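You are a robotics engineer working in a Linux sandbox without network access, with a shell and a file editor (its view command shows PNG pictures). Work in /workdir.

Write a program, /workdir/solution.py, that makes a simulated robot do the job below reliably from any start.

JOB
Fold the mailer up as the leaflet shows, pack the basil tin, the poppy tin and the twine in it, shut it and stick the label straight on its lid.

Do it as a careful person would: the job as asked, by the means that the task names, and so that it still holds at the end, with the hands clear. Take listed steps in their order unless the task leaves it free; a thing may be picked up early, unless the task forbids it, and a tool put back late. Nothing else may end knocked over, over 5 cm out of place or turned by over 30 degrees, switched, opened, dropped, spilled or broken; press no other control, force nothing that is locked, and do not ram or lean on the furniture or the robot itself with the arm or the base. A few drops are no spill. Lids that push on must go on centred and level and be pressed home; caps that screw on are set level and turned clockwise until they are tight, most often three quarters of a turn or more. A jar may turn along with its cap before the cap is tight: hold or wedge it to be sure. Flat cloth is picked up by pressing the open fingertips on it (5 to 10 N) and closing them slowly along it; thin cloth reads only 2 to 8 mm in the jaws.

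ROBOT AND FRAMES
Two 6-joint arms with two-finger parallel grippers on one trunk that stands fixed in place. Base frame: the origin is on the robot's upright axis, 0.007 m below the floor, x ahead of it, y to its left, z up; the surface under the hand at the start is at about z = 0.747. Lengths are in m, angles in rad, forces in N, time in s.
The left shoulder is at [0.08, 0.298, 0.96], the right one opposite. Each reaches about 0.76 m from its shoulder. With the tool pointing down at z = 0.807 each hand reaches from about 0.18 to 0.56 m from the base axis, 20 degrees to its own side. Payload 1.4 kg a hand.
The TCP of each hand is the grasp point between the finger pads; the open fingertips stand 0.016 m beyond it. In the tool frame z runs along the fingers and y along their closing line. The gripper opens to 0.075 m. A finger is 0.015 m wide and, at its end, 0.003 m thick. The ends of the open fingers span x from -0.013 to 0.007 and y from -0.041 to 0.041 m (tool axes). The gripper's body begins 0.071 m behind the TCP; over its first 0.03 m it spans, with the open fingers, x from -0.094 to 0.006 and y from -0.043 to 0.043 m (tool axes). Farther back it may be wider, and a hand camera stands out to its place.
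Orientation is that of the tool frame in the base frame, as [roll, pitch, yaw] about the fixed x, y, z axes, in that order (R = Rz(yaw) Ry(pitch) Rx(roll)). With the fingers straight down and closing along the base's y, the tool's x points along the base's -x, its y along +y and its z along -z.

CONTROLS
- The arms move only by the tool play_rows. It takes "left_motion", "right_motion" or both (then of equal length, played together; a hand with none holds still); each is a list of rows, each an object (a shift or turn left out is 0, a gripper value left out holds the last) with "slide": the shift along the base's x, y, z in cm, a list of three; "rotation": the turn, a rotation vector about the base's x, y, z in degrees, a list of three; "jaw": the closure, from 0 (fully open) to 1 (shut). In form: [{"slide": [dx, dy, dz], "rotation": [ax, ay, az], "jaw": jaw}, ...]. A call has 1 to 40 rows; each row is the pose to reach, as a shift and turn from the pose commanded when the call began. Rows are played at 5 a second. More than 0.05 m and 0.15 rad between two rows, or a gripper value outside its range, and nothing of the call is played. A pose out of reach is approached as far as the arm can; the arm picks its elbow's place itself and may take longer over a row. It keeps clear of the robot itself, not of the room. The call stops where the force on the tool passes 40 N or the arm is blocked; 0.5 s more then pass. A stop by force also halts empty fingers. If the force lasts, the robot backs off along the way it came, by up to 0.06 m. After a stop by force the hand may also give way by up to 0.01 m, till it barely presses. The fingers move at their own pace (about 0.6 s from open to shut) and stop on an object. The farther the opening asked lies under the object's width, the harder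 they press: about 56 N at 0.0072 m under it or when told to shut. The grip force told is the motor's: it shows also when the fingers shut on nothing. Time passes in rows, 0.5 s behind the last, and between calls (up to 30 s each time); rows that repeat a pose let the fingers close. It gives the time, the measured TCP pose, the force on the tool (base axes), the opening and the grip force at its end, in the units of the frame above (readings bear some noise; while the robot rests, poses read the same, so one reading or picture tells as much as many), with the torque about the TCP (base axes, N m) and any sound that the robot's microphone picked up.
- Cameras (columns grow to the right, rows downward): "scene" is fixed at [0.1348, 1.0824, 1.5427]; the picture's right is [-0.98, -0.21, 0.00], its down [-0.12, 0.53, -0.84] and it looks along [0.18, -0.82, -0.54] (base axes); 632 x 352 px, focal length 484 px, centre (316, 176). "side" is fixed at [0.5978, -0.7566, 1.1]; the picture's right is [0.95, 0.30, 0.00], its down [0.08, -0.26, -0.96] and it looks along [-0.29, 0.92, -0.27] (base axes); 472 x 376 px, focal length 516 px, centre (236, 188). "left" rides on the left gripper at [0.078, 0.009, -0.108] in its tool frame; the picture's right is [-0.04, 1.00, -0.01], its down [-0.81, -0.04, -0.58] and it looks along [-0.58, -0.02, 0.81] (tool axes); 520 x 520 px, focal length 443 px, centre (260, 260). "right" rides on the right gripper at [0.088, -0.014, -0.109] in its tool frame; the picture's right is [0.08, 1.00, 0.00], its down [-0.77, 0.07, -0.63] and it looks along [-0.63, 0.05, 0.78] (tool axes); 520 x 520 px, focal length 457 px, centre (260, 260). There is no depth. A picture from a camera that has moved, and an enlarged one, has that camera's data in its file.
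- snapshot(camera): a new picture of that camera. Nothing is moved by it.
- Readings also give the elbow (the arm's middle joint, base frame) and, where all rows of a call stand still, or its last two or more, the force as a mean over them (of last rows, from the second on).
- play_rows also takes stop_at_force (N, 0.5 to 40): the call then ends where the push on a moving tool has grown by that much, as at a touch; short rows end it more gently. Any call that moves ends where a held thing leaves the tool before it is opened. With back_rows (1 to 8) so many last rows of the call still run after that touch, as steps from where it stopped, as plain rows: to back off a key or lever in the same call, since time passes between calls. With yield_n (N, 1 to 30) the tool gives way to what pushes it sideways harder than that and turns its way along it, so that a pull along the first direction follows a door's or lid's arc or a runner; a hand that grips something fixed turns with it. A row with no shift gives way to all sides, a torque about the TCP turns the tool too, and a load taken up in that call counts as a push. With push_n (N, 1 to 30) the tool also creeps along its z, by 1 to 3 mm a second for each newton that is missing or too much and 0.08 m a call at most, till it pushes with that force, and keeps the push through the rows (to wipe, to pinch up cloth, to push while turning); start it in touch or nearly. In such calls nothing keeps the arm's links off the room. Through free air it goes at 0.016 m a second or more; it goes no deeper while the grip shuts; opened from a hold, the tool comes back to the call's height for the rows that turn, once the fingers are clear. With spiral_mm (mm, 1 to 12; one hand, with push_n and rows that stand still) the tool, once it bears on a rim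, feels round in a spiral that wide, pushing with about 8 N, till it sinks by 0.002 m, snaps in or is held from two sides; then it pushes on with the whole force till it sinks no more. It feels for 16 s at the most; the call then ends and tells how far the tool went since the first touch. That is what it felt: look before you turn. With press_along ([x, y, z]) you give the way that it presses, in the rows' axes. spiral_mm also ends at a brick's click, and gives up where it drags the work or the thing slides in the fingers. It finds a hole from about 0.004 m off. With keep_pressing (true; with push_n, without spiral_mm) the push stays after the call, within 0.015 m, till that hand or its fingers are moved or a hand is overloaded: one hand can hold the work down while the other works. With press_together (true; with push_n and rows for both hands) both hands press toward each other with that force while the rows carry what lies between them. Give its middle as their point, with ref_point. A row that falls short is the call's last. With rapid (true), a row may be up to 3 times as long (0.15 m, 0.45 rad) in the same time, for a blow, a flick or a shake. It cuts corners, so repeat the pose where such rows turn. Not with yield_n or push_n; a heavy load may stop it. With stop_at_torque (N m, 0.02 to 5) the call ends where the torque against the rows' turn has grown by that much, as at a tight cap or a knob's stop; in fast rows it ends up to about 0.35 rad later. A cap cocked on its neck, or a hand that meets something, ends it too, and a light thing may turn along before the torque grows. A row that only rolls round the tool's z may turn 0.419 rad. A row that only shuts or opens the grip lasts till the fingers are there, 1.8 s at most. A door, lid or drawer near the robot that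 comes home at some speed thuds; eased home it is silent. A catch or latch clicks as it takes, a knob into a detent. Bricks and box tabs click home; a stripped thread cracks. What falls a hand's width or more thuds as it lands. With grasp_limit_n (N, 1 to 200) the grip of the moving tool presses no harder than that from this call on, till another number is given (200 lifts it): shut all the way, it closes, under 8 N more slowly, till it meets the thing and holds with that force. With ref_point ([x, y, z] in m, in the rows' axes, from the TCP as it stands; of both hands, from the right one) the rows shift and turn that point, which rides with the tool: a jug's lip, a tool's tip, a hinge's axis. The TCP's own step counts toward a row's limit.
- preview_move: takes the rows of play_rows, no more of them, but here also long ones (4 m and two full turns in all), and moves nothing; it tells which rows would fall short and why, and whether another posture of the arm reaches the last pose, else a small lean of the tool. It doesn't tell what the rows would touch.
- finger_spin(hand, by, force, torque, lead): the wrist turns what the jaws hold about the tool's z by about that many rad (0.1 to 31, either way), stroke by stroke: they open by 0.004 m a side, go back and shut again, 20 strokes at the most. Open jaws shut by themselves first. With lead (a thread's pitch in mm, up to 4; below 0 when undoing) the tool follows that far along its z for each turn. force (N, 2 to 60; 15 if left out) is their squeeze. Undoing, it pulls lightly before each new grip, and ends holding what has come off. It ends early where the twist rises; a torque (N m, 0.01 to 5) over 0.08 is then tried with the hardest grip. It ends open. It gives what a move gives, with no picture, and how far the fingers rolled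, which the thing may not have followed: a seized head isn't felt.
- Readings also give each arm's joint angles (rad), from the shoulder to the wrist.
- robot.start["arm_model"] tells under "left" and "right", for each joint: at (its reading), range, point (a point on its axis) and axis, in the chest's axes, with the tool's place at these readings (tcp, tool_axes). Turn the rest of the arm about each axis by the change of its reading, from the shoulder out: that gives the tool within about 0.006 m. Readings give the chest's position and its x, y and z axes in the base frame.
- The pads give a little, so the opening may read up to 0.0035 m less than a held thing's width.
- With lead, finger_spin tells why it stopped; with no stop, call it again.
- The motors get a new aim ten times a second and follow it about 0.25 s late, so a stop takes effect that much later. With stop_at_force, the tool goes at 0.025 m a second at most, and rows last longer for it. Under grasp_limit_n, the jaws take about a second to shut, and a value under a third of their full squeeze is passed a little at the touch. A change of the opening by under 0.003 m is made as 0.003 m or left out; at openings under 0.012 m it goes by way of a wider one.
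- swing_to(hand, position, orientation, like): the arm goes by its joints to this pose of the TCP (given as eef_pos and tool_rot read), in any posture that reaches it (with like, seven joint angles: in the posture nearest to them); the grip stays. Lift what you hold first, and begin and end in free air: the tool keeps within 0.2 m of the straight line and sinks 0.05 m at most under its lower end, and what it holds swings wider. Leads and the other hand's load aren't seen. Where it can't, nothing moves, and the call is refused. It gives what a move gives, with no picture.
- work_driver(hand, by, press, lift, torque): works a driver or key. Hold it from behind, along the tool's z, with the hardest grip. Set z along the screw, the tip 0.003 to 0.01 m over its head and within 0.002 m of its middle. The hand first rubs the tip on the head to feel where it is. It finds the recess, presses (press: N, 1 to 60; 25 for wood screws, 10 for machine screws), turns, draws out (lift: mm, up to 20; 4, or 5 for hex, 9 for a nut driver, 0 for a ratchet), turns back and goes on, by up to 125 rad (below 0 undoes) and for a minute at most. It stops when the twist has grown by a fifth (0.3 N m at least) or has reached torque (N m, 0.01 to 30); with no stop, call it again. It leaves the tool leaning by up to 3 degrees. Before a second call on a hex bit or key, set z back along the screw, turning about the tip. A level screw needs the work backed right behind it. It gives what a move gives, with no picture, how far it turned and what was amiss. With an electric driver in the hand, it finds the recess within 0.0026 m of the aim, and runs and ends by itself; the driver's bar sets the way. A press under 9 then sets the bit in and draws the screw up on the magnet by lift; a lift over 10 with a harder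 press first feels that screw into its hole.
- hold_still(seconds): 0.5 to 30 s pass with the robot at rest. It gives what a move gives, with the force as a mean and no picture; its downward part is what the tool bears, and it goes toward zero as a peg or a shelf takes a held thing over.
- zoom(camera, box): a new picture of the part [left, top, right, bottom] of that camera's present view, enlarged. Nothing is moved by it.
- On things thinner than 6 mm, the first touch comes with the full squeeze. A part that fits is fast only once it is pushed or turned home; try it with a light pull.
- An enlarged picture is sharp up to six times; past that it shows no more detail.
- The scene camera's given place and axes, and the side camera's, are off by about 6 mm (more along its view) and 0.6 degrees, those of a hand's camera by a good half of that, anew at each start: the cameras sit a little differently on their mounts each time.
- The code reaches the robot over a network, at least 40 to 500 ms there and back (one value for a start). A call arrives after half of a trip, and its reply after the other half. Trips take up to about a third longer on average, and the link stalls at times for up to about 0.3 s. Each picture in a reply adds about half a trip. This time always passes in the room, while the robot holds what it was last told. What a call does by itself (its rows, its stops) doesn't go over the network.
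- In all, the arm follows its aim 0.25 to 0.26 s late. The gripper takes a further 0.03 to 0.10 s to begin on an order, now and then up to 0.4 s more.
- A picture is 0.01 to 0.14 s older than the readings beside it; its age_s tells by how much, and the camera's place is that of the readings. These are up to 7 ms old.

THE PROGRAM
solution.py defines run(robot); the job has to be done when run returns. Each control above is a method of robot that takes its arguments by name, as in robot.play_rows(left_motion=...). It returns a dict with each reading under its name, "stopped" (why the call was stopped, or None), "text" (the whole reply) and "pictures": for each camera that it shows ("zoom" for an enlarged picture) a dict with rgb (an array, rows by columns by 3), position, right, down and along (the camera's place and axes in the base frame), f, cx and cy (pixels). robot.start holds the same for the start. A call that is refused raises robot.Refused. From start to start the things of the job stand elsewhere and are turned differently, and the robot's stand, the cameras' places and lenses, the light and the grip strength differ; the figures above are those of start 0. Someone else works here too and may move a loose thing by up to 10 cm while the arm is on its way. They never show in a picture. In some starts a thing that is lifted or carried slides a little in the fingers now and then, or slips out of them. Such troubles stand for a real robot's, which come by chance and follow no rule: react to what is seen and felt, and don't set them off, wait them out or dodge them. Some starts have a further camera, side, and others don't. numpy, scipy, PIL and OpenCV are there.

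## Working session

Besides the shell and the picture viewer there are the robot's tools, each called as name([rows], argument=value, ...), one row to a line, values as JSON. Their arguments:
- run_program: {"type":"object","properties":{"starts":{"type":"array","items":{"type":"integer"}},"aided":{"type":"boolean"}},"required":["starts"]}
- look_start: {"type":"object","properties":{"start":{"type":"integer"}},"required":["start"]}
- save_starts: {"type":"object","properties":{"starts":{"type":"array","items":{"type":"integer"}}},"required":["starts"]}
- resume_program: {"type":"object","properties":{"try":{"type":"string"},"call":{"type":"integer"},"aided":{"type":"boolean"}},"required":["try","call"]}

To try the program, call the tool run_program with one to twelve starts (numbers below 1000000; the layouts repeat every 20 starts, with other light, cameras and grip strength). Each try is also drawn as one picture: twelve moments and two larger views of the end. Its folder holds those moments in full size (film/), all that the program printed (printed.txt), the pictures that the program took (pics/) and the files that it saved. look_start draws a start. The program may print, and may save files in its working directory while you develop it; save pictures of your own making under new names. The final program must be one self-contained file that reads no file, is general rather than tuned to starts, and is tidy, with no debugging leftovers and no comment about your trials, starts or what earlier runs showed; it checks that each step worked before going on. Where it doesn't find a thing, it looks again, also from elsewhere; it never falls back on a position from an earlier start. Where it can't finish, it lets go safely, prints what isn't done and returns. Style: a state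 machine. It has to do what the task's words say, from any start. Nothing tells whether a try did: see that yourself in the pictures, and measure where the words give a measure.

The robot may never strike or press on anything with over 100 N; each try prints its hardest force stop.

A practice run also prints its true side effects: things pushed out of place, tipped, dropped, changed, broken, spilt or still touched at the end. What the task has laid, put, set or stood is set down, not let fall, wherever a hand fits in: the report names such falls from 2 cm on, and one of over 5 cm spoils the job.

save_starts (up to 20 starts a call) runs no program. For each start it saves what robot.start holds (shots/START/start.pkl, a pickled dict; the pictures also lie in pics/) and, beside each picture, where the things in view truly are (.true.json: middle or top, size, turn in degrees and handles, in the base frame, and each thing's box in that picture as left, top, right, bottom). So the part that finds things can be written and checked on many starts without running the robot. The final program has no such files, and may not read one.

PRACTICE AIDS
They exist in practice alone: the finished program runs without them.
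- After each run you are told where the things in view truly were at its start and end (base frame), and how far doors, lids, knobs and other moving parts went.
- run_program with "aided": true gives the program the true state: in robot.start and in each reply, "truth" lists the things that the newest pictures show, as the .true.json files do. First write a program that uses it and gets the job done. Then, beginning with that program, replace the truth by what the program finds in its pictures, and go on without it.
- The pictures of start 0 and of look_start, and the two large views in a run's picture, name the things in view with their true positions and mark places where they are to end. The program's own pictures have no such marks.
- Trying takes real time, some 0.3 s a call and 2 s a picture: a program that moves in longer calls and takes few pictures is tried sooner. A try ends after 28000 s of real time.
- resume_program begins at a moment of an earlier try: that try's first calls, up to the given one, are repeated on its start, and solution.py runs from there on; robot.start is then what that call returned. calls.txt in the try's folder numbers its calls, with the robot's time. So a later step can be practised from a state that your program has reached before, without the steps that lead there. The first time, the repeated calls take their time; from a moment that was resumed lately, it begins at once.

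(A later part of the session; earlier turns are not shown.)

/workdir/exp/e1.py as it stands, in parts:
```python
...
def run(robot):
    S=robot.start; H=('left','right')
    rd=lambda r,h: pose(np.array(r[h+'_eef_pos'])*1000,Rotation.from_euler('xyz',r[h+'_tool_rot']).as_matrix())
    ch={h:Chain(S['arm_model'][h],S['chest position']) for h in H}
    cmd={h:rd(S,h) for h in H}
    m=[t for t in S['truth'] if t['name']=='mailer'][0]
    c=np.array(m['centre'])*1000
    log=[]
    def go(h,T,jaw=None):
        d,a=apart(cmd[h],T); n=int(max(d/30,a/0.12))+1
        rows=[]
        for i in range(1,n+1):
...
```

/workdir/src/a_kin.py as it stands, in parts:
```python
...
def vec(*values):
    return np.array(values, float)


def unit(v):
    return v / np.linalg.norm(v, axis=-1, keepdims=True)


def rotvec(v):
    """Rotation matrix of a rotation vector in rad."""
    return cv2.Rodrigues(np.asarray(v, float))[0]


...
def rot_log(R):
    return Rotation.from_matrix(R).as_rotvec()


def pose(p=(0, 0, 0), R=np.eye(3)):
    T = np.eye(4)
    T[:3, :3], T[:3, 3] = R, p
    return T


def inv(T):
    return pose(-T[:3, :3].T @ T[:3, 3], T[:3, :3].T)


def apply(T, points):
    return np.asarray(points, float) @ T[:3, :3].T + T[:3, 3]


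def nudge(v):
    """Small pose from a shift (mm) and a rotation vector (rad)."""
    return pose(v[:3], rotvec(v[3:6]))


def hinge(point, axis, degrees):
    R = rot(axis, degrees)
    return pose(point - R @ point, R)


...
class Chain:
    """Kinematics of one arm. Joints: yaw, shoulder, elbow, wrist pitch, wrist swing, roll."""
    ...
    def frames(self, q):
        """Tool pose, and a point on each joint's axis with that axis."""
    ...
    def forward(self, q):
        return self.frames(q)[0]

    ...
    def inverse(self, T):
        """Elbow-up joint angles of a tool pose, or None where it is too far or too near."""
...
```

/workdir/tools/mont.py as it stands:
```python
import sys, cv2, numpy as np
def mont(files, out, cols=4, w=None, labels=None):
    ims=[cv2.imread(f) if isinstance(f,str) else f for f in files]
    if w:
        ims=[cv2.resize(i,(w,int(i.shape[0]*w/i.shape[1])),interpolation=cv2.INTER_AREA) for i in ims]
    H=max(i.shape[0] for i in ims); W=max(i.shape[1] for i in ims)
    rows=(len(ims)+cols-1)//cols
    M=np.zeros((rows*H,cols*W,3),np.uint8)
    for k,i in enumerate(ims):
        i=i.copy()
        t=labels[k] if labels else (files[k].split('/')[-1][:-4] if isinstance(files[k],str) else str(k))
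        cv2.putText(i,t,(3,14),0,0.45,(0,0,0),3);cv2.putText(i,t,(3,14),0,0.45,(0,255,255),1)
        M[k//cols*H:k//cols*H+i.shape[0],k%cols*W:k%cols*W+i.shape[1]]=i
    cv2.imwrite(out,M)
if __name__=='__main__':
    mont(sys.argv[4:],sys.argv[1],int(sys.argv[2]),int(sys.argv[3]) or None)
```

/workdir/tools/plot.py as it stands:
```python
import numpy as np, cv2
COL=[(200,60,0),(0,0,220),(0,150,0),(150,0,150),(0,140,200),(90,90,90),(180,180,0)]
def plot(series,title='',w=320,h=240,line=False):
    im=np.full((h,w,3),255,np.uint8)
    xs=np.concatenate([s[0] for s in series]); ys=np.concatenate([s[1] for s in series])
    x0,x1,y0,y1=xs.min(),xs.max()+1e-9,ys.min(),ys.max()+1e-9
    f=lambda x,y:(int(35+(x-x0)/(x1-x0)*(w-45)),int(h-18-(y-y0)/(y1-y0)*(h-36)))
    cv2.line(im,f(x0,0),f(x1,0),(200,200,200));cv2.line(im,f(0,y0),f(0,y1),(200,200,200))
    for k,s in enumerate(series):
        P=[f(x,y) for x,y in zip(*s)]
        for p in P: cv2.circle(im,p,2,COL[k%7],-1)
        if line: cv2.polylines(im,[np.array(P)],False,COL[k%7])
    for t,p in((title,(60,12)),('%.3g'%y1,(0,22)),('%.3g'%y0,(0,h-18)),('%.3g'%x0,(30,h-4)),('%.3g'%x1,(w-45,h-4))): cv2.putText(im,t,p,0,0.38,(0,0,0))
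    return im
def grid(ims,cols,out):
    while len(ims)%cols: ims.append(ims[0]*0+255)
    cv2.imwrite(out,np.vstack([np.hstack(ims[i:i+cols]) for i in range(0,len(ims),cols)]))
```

View /workdir/v/a.png

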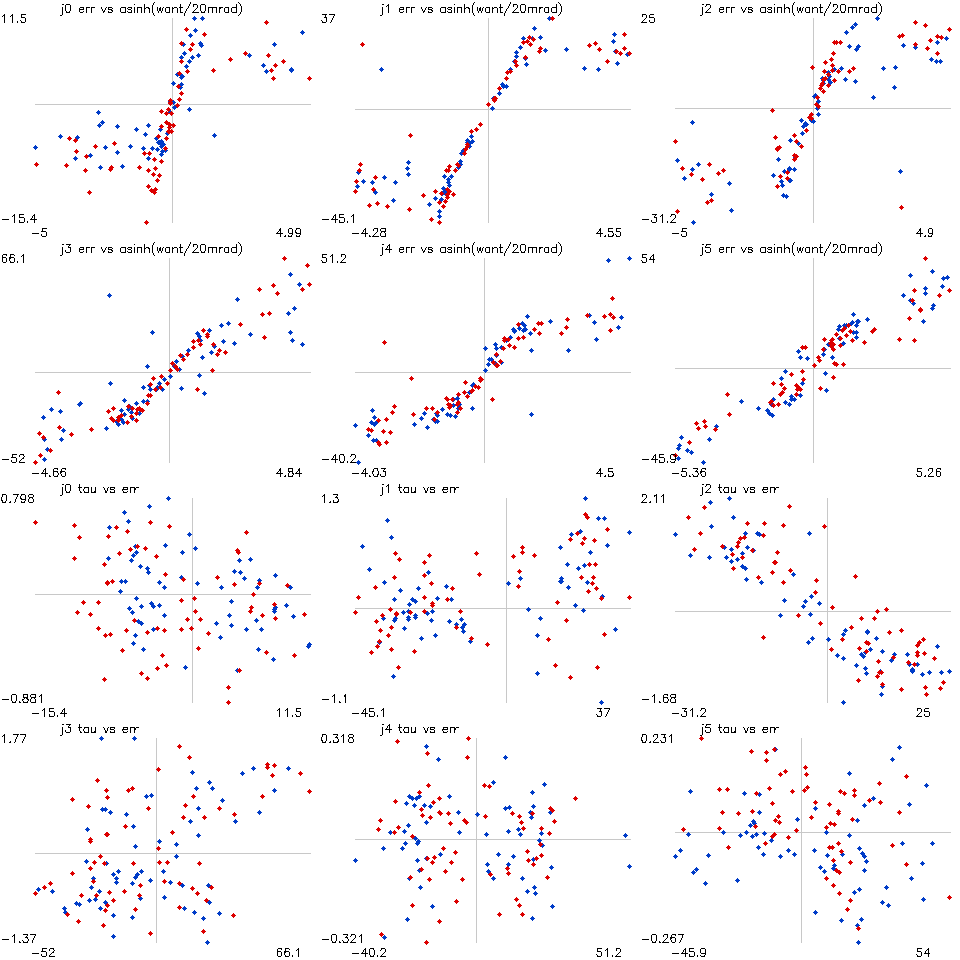

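```bash
cd /workdir && python3 tools/mont.py v/a.png 3 0 $(ls runs/006_start1/pics/*left.png | sed -n '3p;6p') $(ls runs/006_start10/pics/*right.png | sed -n '3p;5p') $(ls runs/006_start14/pics/*left.png | sed -n '8p;11p')
```

```text
(no output)
```

View /workdir/v/a.png

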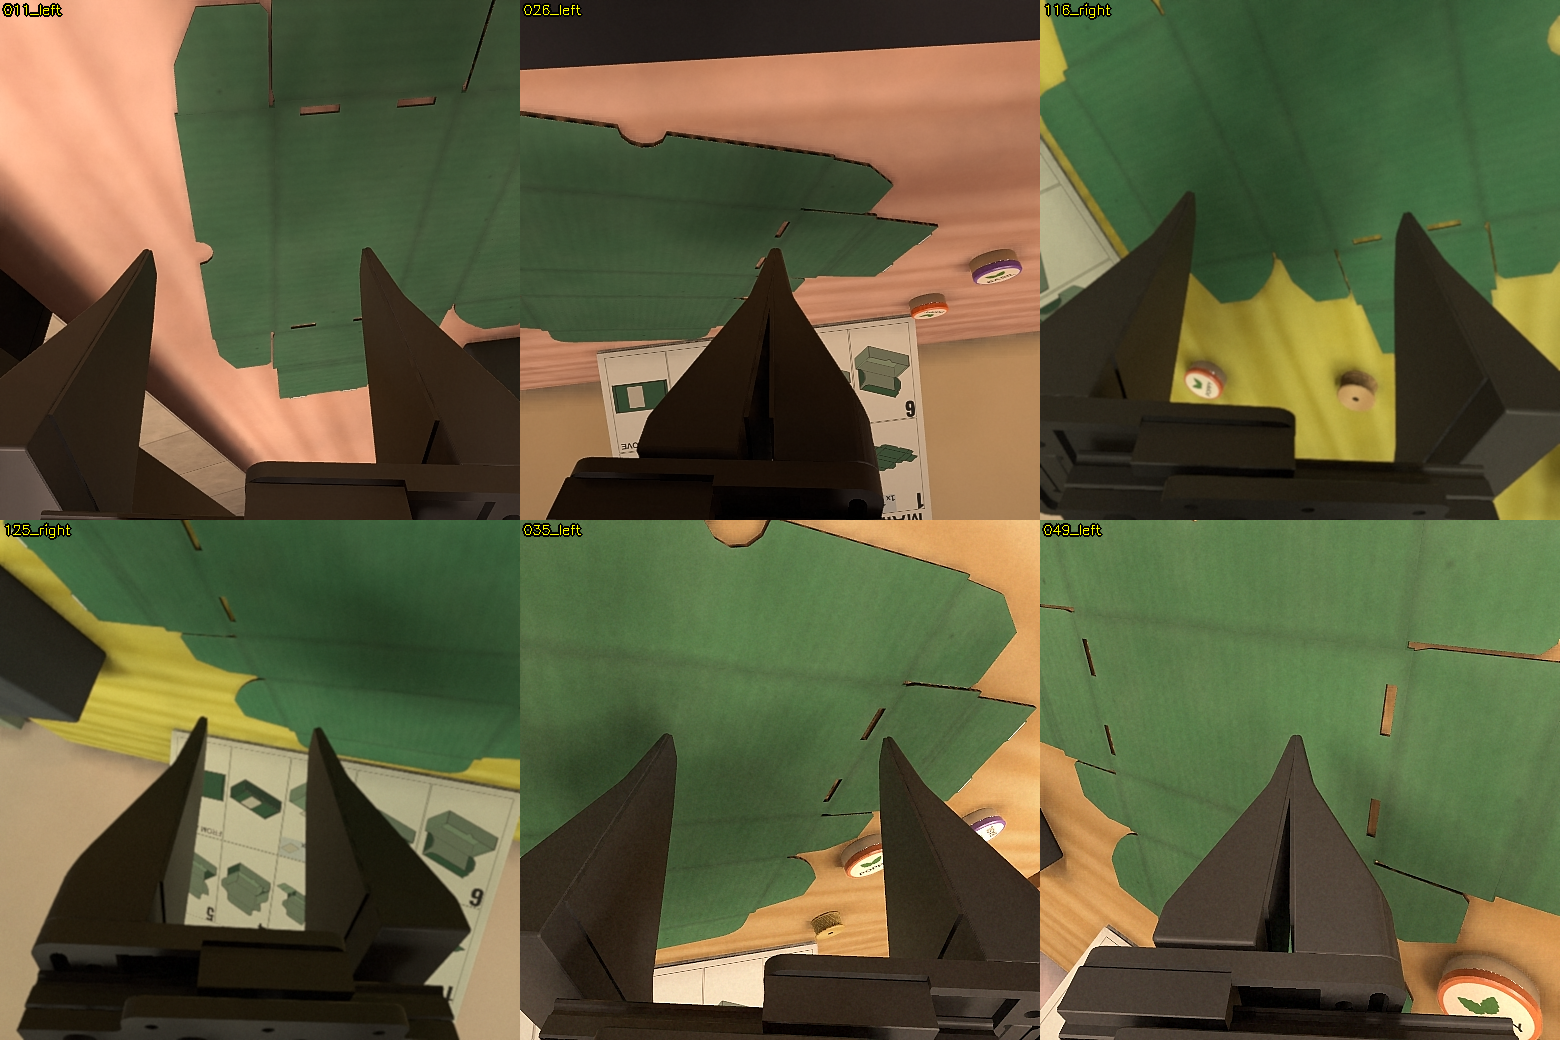

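```bash
cd /workdir && cat > src/b_model.py <<'EOF'
# ------------------------------------------------------- the mailer's shape
# Mailer frame: origin in the middle of the floor panel, x toward the lid, y to the left; mm.

CARD = 3.0


def mirrored(half):
    return half + [(x, -y) for x, y in half[::-1] if y]


def mailer_panels():
    """Each panel's parent, a point and the axis of its crease, and its outline in the flat blank."""
    panels = {
        "floor": (None, None, None, mirrored([(-54, 103.3), (54, 103.3)])),
        "front": ("floor", -54 * X, Y, mirrored([(-97.7, 0), (-99.2, 5.5), (-103.2, 9.5), (-108.7, 11),
                                                  (-108.7, 101.6), (-54, 101.6)])),
        "back": ("floor", 54 * X, -Y, mirrored([(54, 101.6), (109.5, 101.6)])),
        "lid": ("back", 108.8 * X, -Y, mirrored([(109.5, 93.6), (214.5, 93.6)])),
        "flap": ("lid", 213 * X, -Y, mirrored([(214.5, 88.4), (241.5, 88.4), (249.9, 86.7), (257.1, 82),
                                               (261.8, 74.8), (263.5, 66.4)])),
    }
    ear = [(57.3, 101.6), (57.3, 146.3), (62.3, 151.3), (90.8, 151.3), (105.2, 126.5), (106.8, 101.6)]
    wing = [(111.8, 93.6), (113.2, 100), (117.5, 108.5), (124, 116.5), (133, 124), (144, 131.8), (156.3, 139.3),
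            (191.7, 139.3), (207.8, 93.6)]
    for side, s in (("left", 1), ("right", -1)):
        for name, parent, crease, outline in (
                ("front ear", "front", 100, [(-x, y) for x, y in ear]),
                ("back ear", "back", 100, ear),
                ("outer", "floor", 103.3, [(-55.5, 103.3), (-55.5, 159.8), (55.5, 159.8), (55.5, 103.3)]),
                ("top", side + " outer", 158.3, [(-51.5, 159.8), (-51.5, 165.1), (51.5, 165.1), (51.5, 159.8)]),
                ("inner", side + " top", 165.1, [(-51.5, 165.1), (-48.8, 219.3), (48.8, 219.3), (51.5, 165.1)]),
                ("wing", "lid", 92.3, wing)):
            panels[f"{side} {name}"] = (parent, s * crease * Y, s * X, [(x, s * y) for x, y in outline])
    return panels


PANELS = mailer_panels()


def panel_poses(folds):
    """Pose of each panel in the mailer frame, from the fold angles in degrees."""
    poses = {}
    for name, (parent, point, axis, _) in PANELS.items():
        poses[name] = poses[parent] @ hinge(point, axis, folds.get(name, 0)) if parent else np.eye(4)
    return poses


def within(outline, points):
    """Which of the points lie inside the polygon."""
    x, y = points[..., 0], points[..., 1]
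    inside = np.zeros(x.shape, bool)
    for (x0, y0), (x1, y1) in zip(outline, np.roll(outline, -1, 0)):
        if y0 != y1:
            inside ^= ((y0 > y) != (y1 > y)) & (x < x0 + (y - y0) * (x1 - x0) / (y1 - y0))
    return inside


def rim(outline, step):
    """Points along a polygon, with their outward normals."""
    points, normals = [], []
    corners = np.c_[np.array(outline, float), np.zeros(len(outline))]
    for a, b in zip(corners, np.roll(corners, -1, 0)):
        count = max(1, round(np.linalg.norm(b - a) / step))
        normal = unit(np.cross(b - a, Z))
        if within(outline, (a + b) / 2 + 0.1 * normal):
            normal = -normal
        points += [a + (b - a) * (k + 0.5) / count for k in range(count)]
        normals += [normal] * count
    return np.array(points), np.array(normals)


def cut_edges(step):
    """Points along the blank's cut edges, their outward normals and their panels."""
    parts = []
    for name, panel in PANELS.items():
        points, normals = rim(panel[3], step)
        joined = np.any([within(other[3], points + reach * normals)
                         for other in PANELS.values() for reach in (0.5, 3)], axis=0)
        parts.append((points[~joined], normals[~joined], np.full((~joined).sum(), name)))
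    return [np.concatenate(column) for column in zip(*parts)]


EOF
cat > src/c_vision.py <<'EOF'
# ------------------------------------------------------------------ vision
from scipy.spatial import cKDTree


class Picture:
    def __init__(self, data):
        self.rgb = np.asarray(data["rgb"], np.uint8)
        axes = Rotation.from_matrix(np.array([data["right"], data["down"], data["along"]]).T).as_matrix()
        self.told = pose(1000 * np.asarray(data["position"]), axes)
        self.pose = self.told
        self.f, self.centre = data["f"], vec(data["cx"], data["cy"]) - 0.5
        self.size = vec(*self.rgb.shape[1::-1])

    def project(self, points, camera=None):
        local = apply(inv(self.pose if camera is None else camera), points)
        return self.centre + self.f * local[..., :2] / np.maximum(local[..., 2:], 5.0)

    def rays(self, pixels):
        flat = (np.asarray(pixels, float) - self.centre) / self.f
        return np.concatenate([flat, np.ones_like(flat[..., :1])], -1) @ self.pose[:3, :3].T

    def on_level(self, pixels, height):
        rays = self.rays(pixels)
        return self.pose[:3, 3] + rays * (height - self.pose[2, 3]) / np.minimum(rays[..., 2:], -1e-3)

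    def holds(self, pixels, border=2):
        return np.all((pixels > border) & (pixels < self.size - 1 - border), axis=-1)

    def smooth(self, sigma):
        return cv2.GaussianBlur(self.rgb.astype(np.float32), (0, 0), sigma)


def sample(image, pixels):
    """Interpolated values of an image on a two-dimensional array of pixels."""
    pixels = np.clip(pixels, -1e4, 1e4).astype(np.float32)
    return cv2.remap(image, pixels[..., 0], pixels[..., 1], cv2.INTER_LINEAR, borderMode=cv2.BORDER_REPLICATE)


def greenness(rgb):
    red, green, blue = np.moveaxis(rgb, -1, 0)
    return (green - np.maximum(red, 0.5 * (red + blue))) / (green + red + 20)


def card_mask(picture):
    green = greenness(picture.smooth(1.0))
    likely = green[green > 0.04]
    level = max(0.03, 0.35 * np.median(likely)) if likely.size else 1.0
    return cv2.morphologyEx((green > level).astype(np.uint8), cv2.MORPH_OPEN, np.ones((3, 3), np.uint8))


def peak_offsets(scores, index):
    """Sub-sample place of the given peak in each row."""
    index = np.clip(index, 1, scores.shape[1] - 2)
    a, b, c = (scores[np.arange(len(index)), index + k] for k in (-1, 0, 1))
    return index + np.clip(0.5 * (a - c) / np.minimum(a - 2 * b + c, -1e-6), -1, 1)


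def card_outline(picture):
    """Pixels where card borders on the lighter table, with the outward normals."""
    mask = card_mask(picture)
    contours = [c[:, 0].astype(float) for c in cv2.findContours(mask, cv2.RETR_EXTERNAL, cv2.CHAIN_APPROX_NONE)[0]
                if cv2.contourArea(c) > 150]
    if not contours:
        return np.zeros((0, 2)), np.zeros((0, 2))
    along = np.concatenate([np.roll(c, -4, 0) - np.roll(c, 4, 0) for c in contours])[::3]
    pixels = np.concatenate(contours)[::3]
    normals = unit(along[:, ::-1] * (-1, 1) + 1e-9)
    steps = np.arange(-4, 10.1, 0.5)
    red = sample(picture.smooth(0.7)[..., 0], pixels[:, None] + steps[:, None] * normals[:, None])
    rise = np.gradient(red, axis=1)
    best = rise[:, :-5].argmax(1)
    found = pixels + normals * (steps[0] + 0.5 * peak_offsets(rise, best))[:, None]
    lighter = red[np.arange(len(best)), best + 5] > 1.3 * red[:, :3].mean(1) + 10
    keep = lighter & picture.holds(pixels, 5) & picture.holds(found, 4)
    return found[keep], normals[keep]


BLANK_RIM = cut_edges(1.0)


def match_blank(picture, outline, camera, reach):
    """Pairs outline pixels with points of the flat blank; the camera's pose is in the mailer frame."""
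    pixels, normals = outline
    points, outward, _ = BLANK_RIM
    facing = np.sum((camera[:3, 3] - points) * outward, 1) > 0
    points = points + np.where(facing, -CARD / 2, CARD / 2)[:, None] * Z
    at = picture.project(points, camera)
    along = picture.project(points + np.cross(Z, outward), camera) - at
    across = unit(along[:, ::-1] * (-1, 1) + 1e-9)
    gap, index = cKDTree(np.c_[at, 1.5 * reach * across]).query(np.c_[pixels, 1.5 * reach * normals])
    keep = gap < reach
    return points[index[keep]], pixels[keep], across[index[keep]]


def gauss_newton(misfit, x, spread, rounds, soft=1.0):
    """Robust least squares with a prior of the given spread about zero. Gives the values and their covariance."""
    x = np.array(x, float)
    for _ in range(rounds):
        r = misfit(x)
        J = np.array([(misfit(x + 1e-3 * step) - r) / 1e-3 for step in np.diag(spread)]).T
        weighted = J.T / (1 + (r / soft) ** 2)
        information = weighted @ J + np.eye(len(x))
        x -= spread * np.linalg.solve(information, weighted @ r + x / spread)
    return x, np.linalg.inv(information) * np.outer(spread, spread)


def sight_blank(picture, guess, shift=15.0, turn=0.06):
    """The camera's pose in the mailer frame and the matches that bear it out, from a picture of the flat blank."""
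    outline = card_outline(picture)
    if len(outline[0]) < 30:
        return None
    x, spread = np.zeros(6), np.repeat([shift, turn], 3)
    for reach in (90, 70, 50, 35, 25, 15, 10, 6, 4):
        points, pixels, normals = match_blank(picture, outline, guess @ nudge(x), reach)
        if len(points) < 30:
            return None
        x, covariance = gauss_newton(
            lambda v: np.sum((picture.project(points, guess @ nudge(v)) - pixels) * normals, 1) / (reach / 4),
            x, spread, 2, 0.7)
    return guess @ nudge(x), covariance, (points, pixels, normals), len(points) / len(outline[0])


EOF
cat > tools/load.py <<'EOF'
import glob,sys,pickle,json,os
sys.path.insert(0,'/workdir/tools')
for f in sorted(glob.glob('/workdir/src/*.py')): exec(compile(open(f).read(),f,'exec'))
from plot import plot,grid
from mont import mont
np.set_printoptions(precision=2,suppress=True,linewidth=200)
def rd(r,h): return pose(np.array(r[h+'_eef_pos'])*1000,Rotation.from_euler('xyz',r[h+'_tool_rot']).as_matrix())
TN={'front wall':'front','back wall':'back','lid':'lid'}
for s in('left','right'): TN.update({s+' front ear':s+' front ear',s+' back ear':s+' back ear',s+' outer wall':s+' outer',s+' wall top':s+' top',s+' inner wall':s+' inner',s+' lid wing':s+' wing'})
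def true_flat(truth):
    C={'mailer':(0,0),'mailer front wall':(-81.3,0),'mailer back wall':(81.7,0),'mailer lid':(161.5,0)}
    for n,s in(('left',1),('right',-1)):
        for k,v in{'front ear':(-80.2,123.5),'back ear':(80.1,123.5),'inner wall':(0,192.2),'outer wall':(0,131),'wall top':(0,161.9),'lid wing':(162.2,112.1)}.items(): C[f'mailer {n} {k}']=(v[0],s*v[1])
    A=np.array([C[t['name']] for t in truth if t['name'] in C]); B=1000*np.array([t['centre'] for t in truth if t['name'] in C])
    a=(A-A.mean(0))@[1,1j]; b=(B-B.mean(0))[:,:2]@[1,1j]; R=rotvec(np.angle((b*a.conj()).sum())*Z)
    return pose(B.mean(0)-R@np.r_[A.mean(0),0],R)
def loadpic(f):
    p=json.load(open(f[:-4]+'.json')); p['rgb']=cv2.imread(f)[:,:,::-1].copy(); return Picture(p)
EOF
python3 - <<'EOF'
exec(open('tools/load.py').read())
import time
out={};acc=0;cnt=0
yy,xx=np.meshgrid(np.arange(235,-235,-0.25),np.arange(275,-120,-0.25))
G=np.stack([xx,yy,xx*0+1.5],-1)
RES=[]
for st in (1,10,14):
    S,log=pickle.load(open(f'runs/006_start{st}/log.pkl','rb'))
    M=true_flat(S['truth']); t=time.time()
    for l in log:
        if 'pic' not in l: continue
        p=Picture(l['pic']); r=sight_blank(p,inv(M)@p.told)
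        if r is None: print('fail'); continue
        C,cov,(P,uv,n),frac=r
        res=np.sum((p.project(P,C)-uv)*n,1)
        T=rd(l['r'],l['h']); Tt=M@C@inv(p.told)@T
        if st==1 and l['h']=='left': print(st,l['h'],len(P),'%.2f %.2f'%(frac,res.std()),np.sqrt(np.diag(cov))[:3],'dp',Tt[:3,3]-T[:3,3],'dr(tool)',np.degrees(rot_log(T[:3,:3].T@Tt[:3,:3])))
        if frac>0.5 and len(P)>80:
            out.setdefault((st,l['h']),[]).append((T,p,C,cov,(P,uv,n),l['r'][l['h']+'_finger_gap'],l['cmd']))
            p.pose=C; RES.append(np.c_[P,p.on_level(uv,P[:,2:])])
    print(time.time()-t,[len(v) for v in out.values()])
pickle.dump(out,open('v/cal.pkl','wb'))
R=np.vstack(RES); im=np.full((1600,940,3),255,np.uint8)
f=lambda x,y:(int((230-abs(y))*4),int((275-x)*4))
for r in R: cv2.circle(im,f(r[3],r[4]),0,(200,0,0) if r[2]>0 else (0,170,0))
for n,p in PANELS.items():
    for q in rim(p[3],0.25)[0]: im[f(q[0],q[1])[::-1]]=(0,0,255)
cv2.imwrite('v/a.png',cv2.rotate(im,cv2.ROTATE_90_CLOCKWISE))
EOF
```

```text
1 left 269 0.99 0.59 [0.87 0.6  0.36] dp [ 3.99 -6.34  2.47] dr(tool) [-0.11  0.07  2.31]
1 left 217 0.97 0.50 [0.48 0.83 0.45] dp [ 2.4  -4.27  2.96] dr(tool) [-0.94  0.4   2.49]
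1 left 222 0.82 0.37 [0.73 0.65 0.21] dp [ 6.98 -3.96  3.13] dr(tool) [-0.52 -0.73  2.12]
1 left 247 0.99 0.40 [0.38 0.28 0.2 ] dp [ 0.36 -6.69  1.82] dr(tool) [-0.78 -0.24  2.56]
1 left 260 0.77 0.58 [0.5  0.37 0.44] dp [1.64 3.43 4.94] dr(tool) [ 0.56 -1.25  2.38]
1 left 318 0.75 0.67 [0.27 0.29 0.25] dp [5.11 1.58 1.86] dr(tool) [-0.14 -1.23  2.98]
1 left 390 0.97 0.51 [0.15 0.14 0.09] dp [ 7.47 -2.45  1.42] dr(tool) [-1.23 -0.55  2.81]
1 left 377 0.95 0.58 [0.42 0.25 0.17] dp [ 7.02  4.61 -4.4 ] dr(tool) [ 0.21 -1.58  3.13]
1 left 347 0.86 0.58 [0.32 0.32 0.24] dp [3.25 3.33 3.68] dr(tool) [ 0.42 -1.13  2.83]
1 left 209 0.96 0.56 [0.68 0.67 0.43] dp [ 3.67 -6.4  -1.75] dr(tool) [-0.48 -0.18  1.64]
1 left 149 0.96 0.46 [1.04 0.94 0.49] dp [-0.43  6.39  0.28] dr(tool) [ 1.02 -1.05  2.89]
1 left 207 0.66 0.25 [1.41 0.57 0.42] dp [1.58 5.82 5.1 ] dr(tool) [ 0.27 -1.29  2.5 ]
1 left 226 0.89 0.39 [0.5  0.45 0.44] dp [ 7.4  -0.29 -3.31] dr(tool) [-0.49 -1.45  2.93]
1 left 242 0.95 0.55 [0.39 0.38 0.29] dp [ 3.67  4.3  -1.48] dr(tool) [ 0.33 -1.32  3.07]
1 left 242 0.89 0.44 [0.22 0.51 0.26] dp [1.57 7.22 1.66] dr(tool) [ 0.9  -0.95  2.12]
1 left 247 0.96 0.48 [0.42 0.41 0.44] dp [ 8.84 -3.2  -1.25] dr(tool) [-0.78 -1.13  3.24]
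1 left 216 0.92 0.42 [0.37 0.44 0.36] dp [ 4.59 -3.92  1.14] dr(tool) [-0.73  0.1   3.01]
1 left 170 0.94 0.39 [0.48 0.41 0.48] dp [ 3.94 -6.46 -0.42] dr(tool) [-1.23  0.35  2.92]
1 left 180 0.96 0.37 [0.62 0.85 0.33] dp [ 4.57 -6.2   1.33] dr(tool) [-1.11 -0.11  2.54]
1 left 215 0.71 0.32 [0.68 0.72 0.2 ] dp [0.23 6.58 1.08] dr(tool) [ 0.39 -1.09  2.82]
1 left 265 0.99 0.62 [0.61 0.34 0.13] dp [ 8.47 -2.76 -1.88] dr(tool) [-0.73 -1.02  2.16]
1 left 190 0.88 0.34 [0.82 0.89 0.69] dp [2.72 7.1  2.8 ] dr(tool) [ 1.1  -1.04  2.15]
fail
fail
fail
fail
fail
fail
fail
fail
fail
fail
fail
fail
fail
fail
fail
fail
fail
fail
fail
fail
fail
fail
0.42462611198425293 [22]
0.7271606922149658 [22, 22, 22]
0.731809139251709 [22, 22, 22, 22, 20]
```

View /workdir/v/a.png

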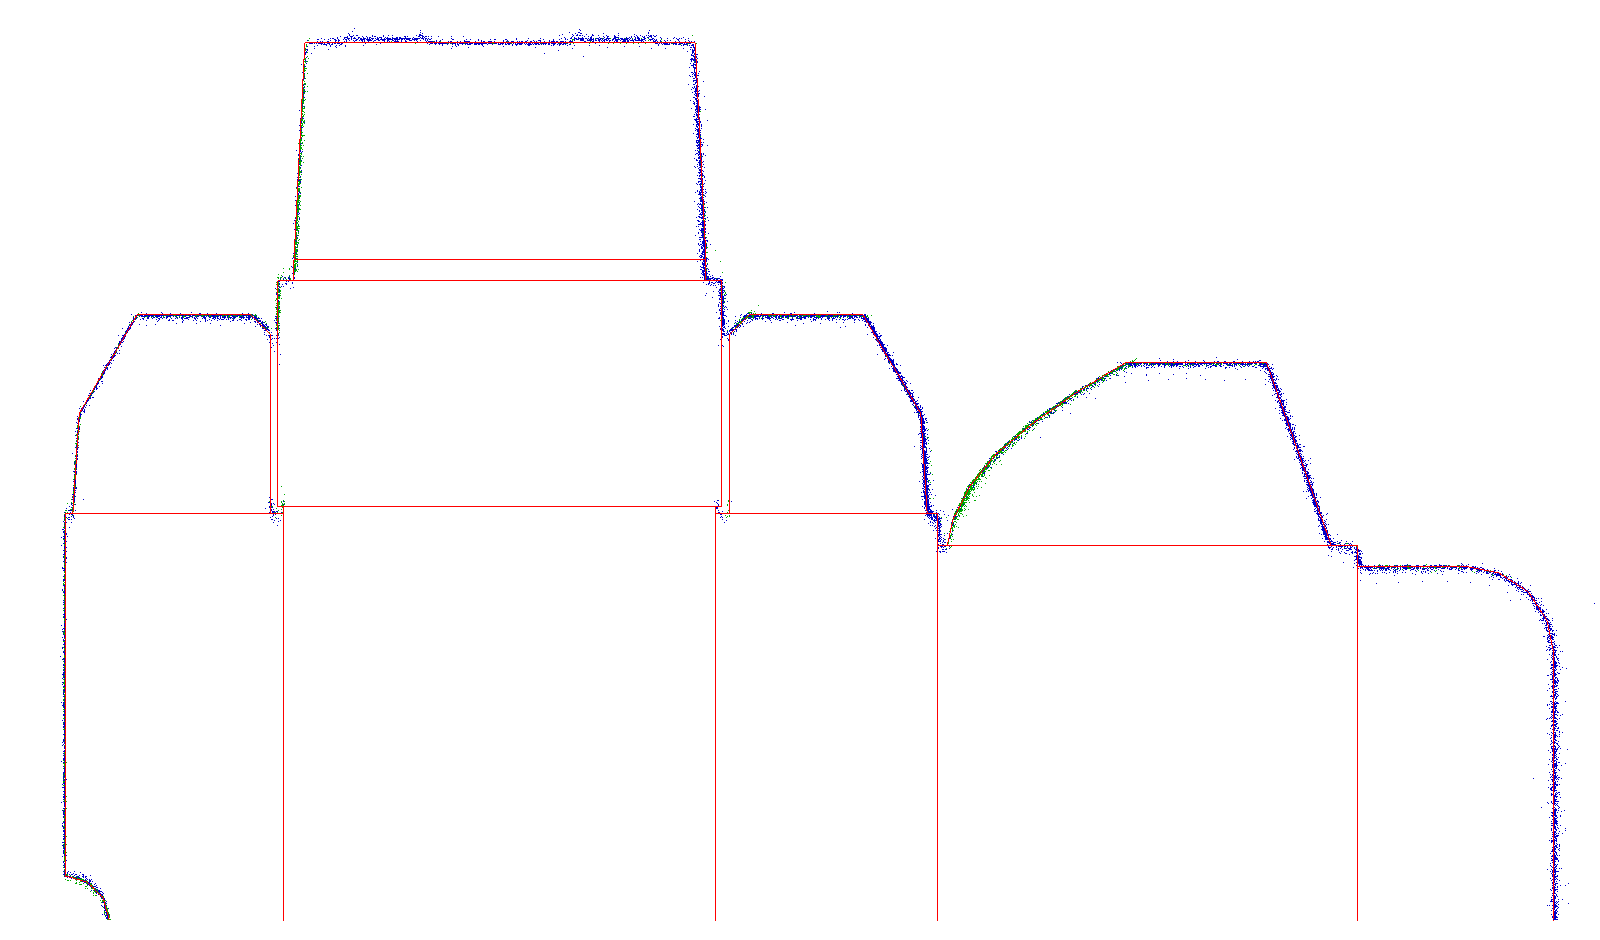

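```bash
cd /workdir && python3 - <<'EOF'
exec(open('tools/load.py').read())
fs=[f'shots/{i}/pics/000_{c}.png' for i in range(20) for c in('left','right')]
mont(fs,'v/a.png',8,200,[f.split('/')[1]+f[-9:-4] for f in fs])
out=pickle.load(open('v/cal.pkl','rb'))
S=pickle.load(open('shots/1/start.pkl','rb'))
def grav(c,q):
    T,P,A=c.frames(q)
    pts=[(1,(P[1]+P[2])/2,1.47),(2,(P[2]+P[3])/2,0.98),(3,(P[3]+P[4])/2,0.47),(4,P[4]+T[:3,2]*5,0.4),(5,P[4]+T[:3,2]*80+T[:3,0]*5,0.7)]
    return np.array([sum(np.cross(p-P[j],-Z*m*9.81)@A[j] for k,p,m in pts if k>=j) for j in range(6)])/1000
ims=[]
for key in list(out)[:4]:
    D=out[key]; c=Chain(S['arm_model'][key[1]],S['chest position'])
    Q=np.array([c.inverse(d[0]) for d in D]); Gv=np.array([grav(c,q) for q in Q]); E=np.array([c.inverse(d[6]) for d in D])-Q
    M=true_flat(pickle.load(open(f'runs/006_start{key[0]}/log.pkl','rb'))[0]['truth'])
    dq=np.array([c.inverse(M@d[2]@inv(d[1].told)@d[0]) for d in D])-Q
    ims+=[plot([(Gv[:,j] if j else E[:,0],dq[:,j]*1000)],f'{key} j{j} dq vs g',260,200) for j in range(6)]
grid(ims,6,'v/b.png')
EOF
```

```text
(no output)
```

View /workdir/v/a.png

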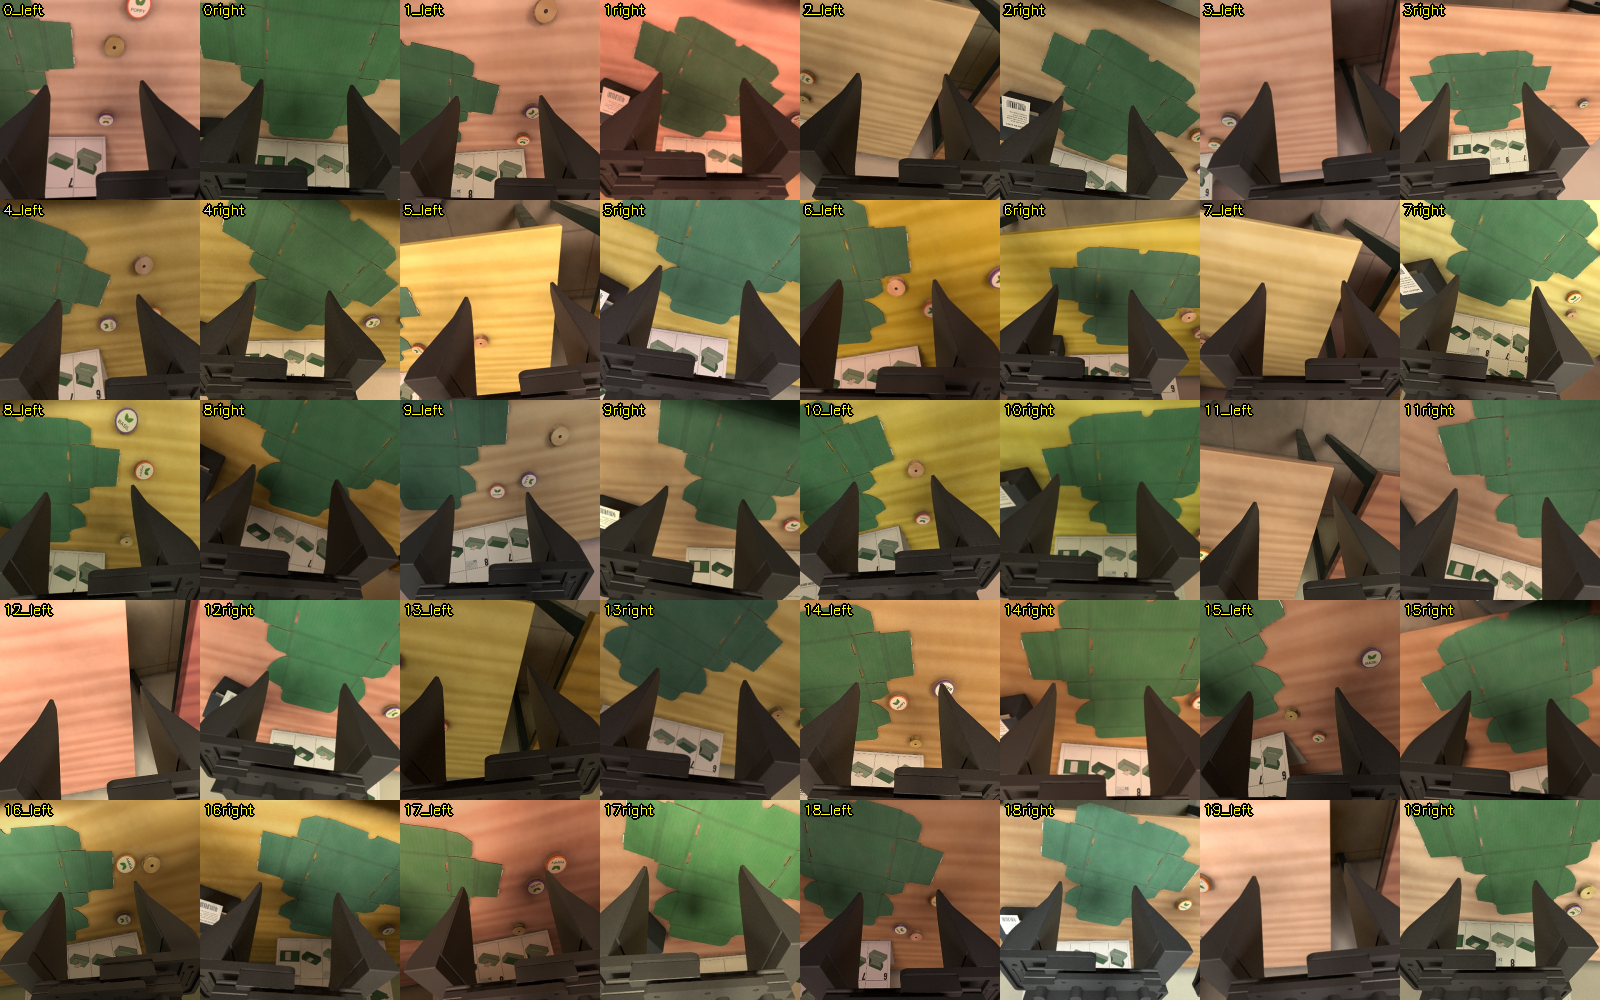

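View /workdir/v/b.png

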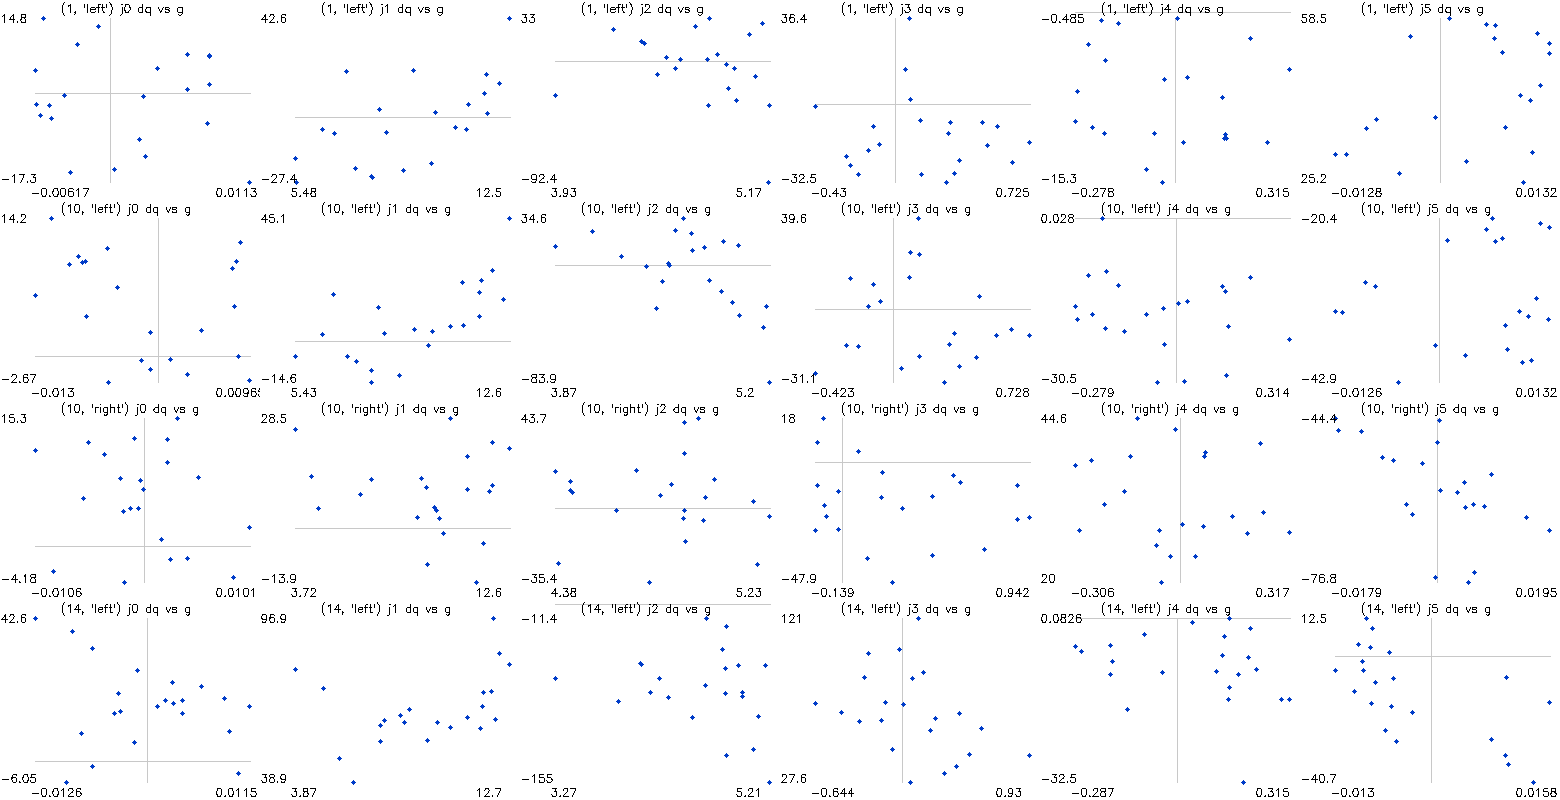

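```bash
cd /workdir && cat > tools/calfit.py <<'EOF'
exec(open('tools/load.py').read())
from scipy.optimize import least_squares
out=pickle.load(open('v/cal.pkl','rb'))
S=pickle.load(open('shots/1/start.pkl','rb'))
def grav(c,q):
    T,P,A=c.frames(q)
    pts=[(1,(P[1]+P[2])/2,1.47),(2,(P[2]+P[3])/2,0.98),(3,(P[3]+P[4])/2,0.47),(4,P[4]+T[:3,2]*5,0.4),(5,P[4]+T[:3,2]*80+T[:3,0]*5,0.7)]
    return np.array([sum(np.cross(p-P[j],-Z*m*9.81)@A[j] for k,p,m in pts if k>=j) for j in range(6)])/1000
ims=[]
for key in out:
    D=out[key]; c=Chain(S['arm_model'][key[1]],S['chest position'])
    Q=np.array([c.inverse(d[0]) for d in D]); Gv=np.array([grav(c,q) for q in Q]); E=np.array([c.inverse(d[6]) for d in D])-Q
    M=true_flat(pickle.load(open(f'runs/006_start{key[0]}/log.pkl','rb'))[0]['truth'])
    W=[np.linalg.cholesky(np.linalg.inv(d[3]+np.diag([.1,.1,.1,5e-4,5e-4,5e-4])**2)).T for d in D]
    sp={'mount':[3,3,3,.006,.006,.006],'off':[.03]*6,'flex':[0,.003,.003,.02,.02,0],'dir':[.005]*6,'sg':[0,0,0,.01,.01,0],'scale':[.02]*6,'base':[2,2,2,.005,.005,.005]}
    for use in (['mount','off'],['mount','off','flex'],['mount','off','flex','dir'],['mount','off','flex','dir','sg'],['mount','off','flex','dir','sg','scale'],['mount','off','flex','dir','sg','base'],list(sp)):
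        def un(x): 
            d={k:np.zeros(6) for k in sp}
            for i,k in enumerate(use): d[k]=x[6*i:6*i+6]*sp[k]
            return d
        def errs(x):
            p=un(x); R=[];TT=[]
            for d,q,g,e in zip(D,Q,Gv,E):
                qt=q+p['off']+p['flex']*g+p['dir']*np.clip(e/[.007,.027,.016,.02,.02,.02],-1,1)+p['sg']*np.tanh(g/0.05)+p['scale']*(q-Q.mean(0))
                mt=inv(d[0])@d[1].told@nudge(p['mount'])
                C=nudge(p['base'])@inv(M)@c.forward(qt)@mt
                Er=inv(d[2])@C; R.append(np.r_[Er[:3,3],rot_log(Er[:3,:3])]); TT.append((C@inv(mt)-d[2]@inv(mt))[:3,3])
            return np.array(R),np.array(TT)
        f=lambda x: np.r_[np.concatenate([w@r for w,r in zip(W,errs(x)[0])]),x]
        r=least_squares(f,np.zeros(6*len(use)),loss='soft_l1',f_scale=2,max_nfev=12)
        R,TT=errs(r.x)
        print(key,'+'.join(use),'cost %.0f'%r.cost,'tcp',TT.std(0),'rot',np.degrees(R[:,3:].std(0)))
    for k,v in un(r.x).items(): print('   ',k,v*([1,1,1,1e3,1e3,1e3] if k in('mount','base') else 1e3))
EOF
python3 tools/calfit.py
```

```text
(1, 'left') mount+off cost 792 tcp [1.26 1.12 1.16] rot [0.29 0.29 0.27]
(1, 'left') mount+off+flex cost 641 tcp [1.04 1.07 0.93] rot [0.28 0.31 0.24]
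(1, 'left') mount+off+flex+dir cost 376 tcp [0.89 0.73 0.75] rot [0.26 0.26 0.13]
(1, 'left') mount+off+flex+dir+sg cost 350 tcp [0.86 0.73 0.71] rot [0.24 0.25 0.14]
(1, 'left') mount+off+flex+dir+sg+scale cost 340 tcp [0.8  0.66 0.78] rot [0.24 0.26 0.14]
(1, 'left') mount+off+flex+dir+sg+base cost 209 tcp [0.81 0.72 0.94] rot [0.16 0.23 0.1 ]
(1, 'left') mount+off+flex+dir+sg+scale+base cost 181 tcp [0.8  0.68 0.94] rot [0.14 0.24 0.09]
    mount [ 2.41  4.44  2.28 -3.44 -3.77 -2.15]
    off [ -0.75  -1.22  19.16 -25.64  -4.67  39.58]
    flex [ -0.     0.54  -0.34   6.49 -10.62   0.  ]
    dir [-3.82 -1.91 -0.82 -1.43 -2.07 -1.28]
    sg [ 0.    0.   -0.    1.82  2.09 -0.  ]
    scale [ 1.61  3.56 -1.22 -3.76 -5.49 -0.92]
    base [  2.6   -0.27   5.85   3.51 -18.65  -1.88]
(10, 'left') mount+off cost 739 tcp [1.37 1.4  1.29] rot [0.28 0.34 0.24]
(10, 'left') mount+off+flex cost 602 tcp [1.1  1.53 1.4 ] rot [0.26 0.32 0.2 ]
(10, 'left') mount+off+flex+dir cost 360 tcp [0.83 1.42 1.29] rot [0.26 0.27 0.13]
(10, 'left') mount+off+flex+dir+sg cost 347 tcp [0.84 1.34 1.27] rot [0.25 0.27 0.13]
(10, 'left') mount+off+flex+dir+sg+scale cost 321 tcp [0.8  1.24 1.19] rot [0.22 0.25 0.11]
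(10, 'left') mount+off+flex+dir+sg+base cost 193 tcp [0.66 1.05 1.08] rot [0.19 0.23 0.1 ]
(10, 'left') mount+off+flex+dir+sg+scale+base cost 159 tcp [0.62 0.95 1.01] rot [0.18 0.22 0.07]
    mount [ 2.01  0.36  2.66 -5.86 -3.27 -6.37]
    off [  2.39  -0.29  17.39  -5.05 -12.82 -39.23]
    flex [  0.    -0.13  -0.96  15.89 -12.56  -0.  ]
    dir [-3.66 -2.27 -1.83 -0.55 -1.79 -1.28]
    sg [-0.   -0.   -0.    0.54  2.98 -0.  ]
    scale [ 2.31  8.98  2.39  3.83 -0.16 -1.5 ]
    base [  3.27  -0.33   1.86   1.12 -14.56  -6.85]
(10, 'right') mount+off cost 725 tcp [1.46 1.76 1.2 ] rot [0.39 0.29 0.24]
(10, 'right') mount+off+flex cost 591 tcp [1.1  1.49 1.24] rot [0.43 0.31 0.25]
(10, 'right') mount+off+flex+dir cost 470 tcp [1.03 1.37 0.99] rot [0.4  0.29 0.22]
(10, 'right') mount+off+flex+dir+sg cost 467 tcp [0.92 1.4  1.04] rot [0.38 0.31 0.21]
(10, 'right') mount+off+flex+dir+sg+scale cost 422 tcp [0.96 1.44 0.91] rot [0.39 0.29 0.21]
(10, 'right') mount+off+flex+dir+sg+base cost 421 tcp [0.98 1.45 1.06] rot [0.32 0.3  0.19]
(10, 'right') mount+off+flex+dir+sg+scale+base cost 299 tcp [0.97 1.34 0.89] rot [0.28 0.26 0.16]
    mount [-2.28 -3.57  2.16 -5.06 -0.36 -0.2 ]
    off [  8.54   1.41  24.28  -6.57  24.71 -51.62]
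    flex [ 0.    0.2  -2.13 10.83  6.32 -0.  ]
    dir [-2.95 -2.44 -1.58 -0.72 -2.92 -0.33]
    sg [-0.    0.   -0.    1.28  0.96  0.  ]
    scale [ 3.34  6.55  0.01  2.77  0.73 -2.76]
    base [  6.27   1.27   4.96  -2.67 -15.35   1.91]
(14, 'left') mount+off cost 1586 tcp [2.17 3.03 2.58] rot [0.34 0.48 0.32]
(14, 'left') mount+off+flex cost 1094 tcp [1.35 2.82 1.29] rot [0.41 0.51 0.22]
(14, 'left') mount+off+flex+dir cost 945 tcp [1.05 2.7  1.38] rot [0.43 0.44 0.17]
(14, 'left') mount+off+flex+dir+sg cost 910 tcp [1.08 2.56 1.38] rot [0.43 0.44 0.18]
(14, 'left') mount+off+flex+dir+sg+scale cost 818 tcp [1.18 2.27 1.55] rot [0.49 0.4  0.17]
(14, 'left') mount+off+flex+dir+sg+base cost 274 tcp [0.63 0.88 0.79] rot [0.21 0.27 0.1 ]
(14, 'left') mount+off+flex+dir+sg+scale+base cost 320 tcp [0.64 0.93 0.73] rot [0.23 0.29 0.11]
    mount [-1.65 -1.7   5.44 -2.52 -0.34 -0.58]
    off [ 13.56  11.99   2.03  61.42  -1.06 -32.01]
    flex [-0.   -1.09 -0.37 15.68 13.5   0.  ]
    dir [-4.38 -1.86 -0.47 -0.82 -2.41 -2.47]
    sg [ 0.   -0.   -0.    0.94 -0.52 -0.  ]
    scale [ 2.59 13.1   4.73 13.09  2.83  0.5 ]
    base [ 12.33  -3.28  -2.71   7.94  -7.77 -16.3 ]
(14, 'right') mount+off cost 1535 tcp [2.12 3.05 2.  ] rot [0.48 0.39 0.33]
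(14, 'right') mount+off+flex cost 1108 tcp [1.43 2.53 1.08] rot [0.54 0.39 0.38]
(14, 'right') mount+off+flex+dir cost 1046 tcp [1.16 2.36 0.98] rot [0.52 0.4  0.41]
(14, 'right') mount+off+flex+dir+sg cost 1122 tcp [1.37 2.65 1.34] rot [0.44 0.52 0.44]
(14, 'right') mount+off+flex+dir+sg+scale cost 964 tcp [1.21 2.31 1.17] rot [0.45 0.56 0.33]
(14, 'right') mount+off+flex+dir+sg+base cost 703 tcp [0.89 1.99 1.04] rot [0.37 0.33 0.29]
(14, 'right') mount+off+flex+dir+sg+scale+base cost 672 tcp [0.97 1.93 1.08] rot [0.37 0.39 0.24]
    mount [ 0.68 -2.22 -1.13 -0.46  2.58 -2.69]
    off [ 15.02 -23.2   24.66 -70.85 -10.96 -81.41]
    flex [-0.   -0.15  1.28 -3.87  0.97 -0.  ]
    dir [-2.4  -1.19 -1.13 -1.96 -2.   -1.06]
    sg [ 0.   -0.   -0.    1.8   3.38  0.  ]
    scale [ 5.81 10.48 -6.11 -5.48 -2.94  3.88]
    base [-2.15  0.15 -0.7  -1.19 -6.75 -3.89]
```

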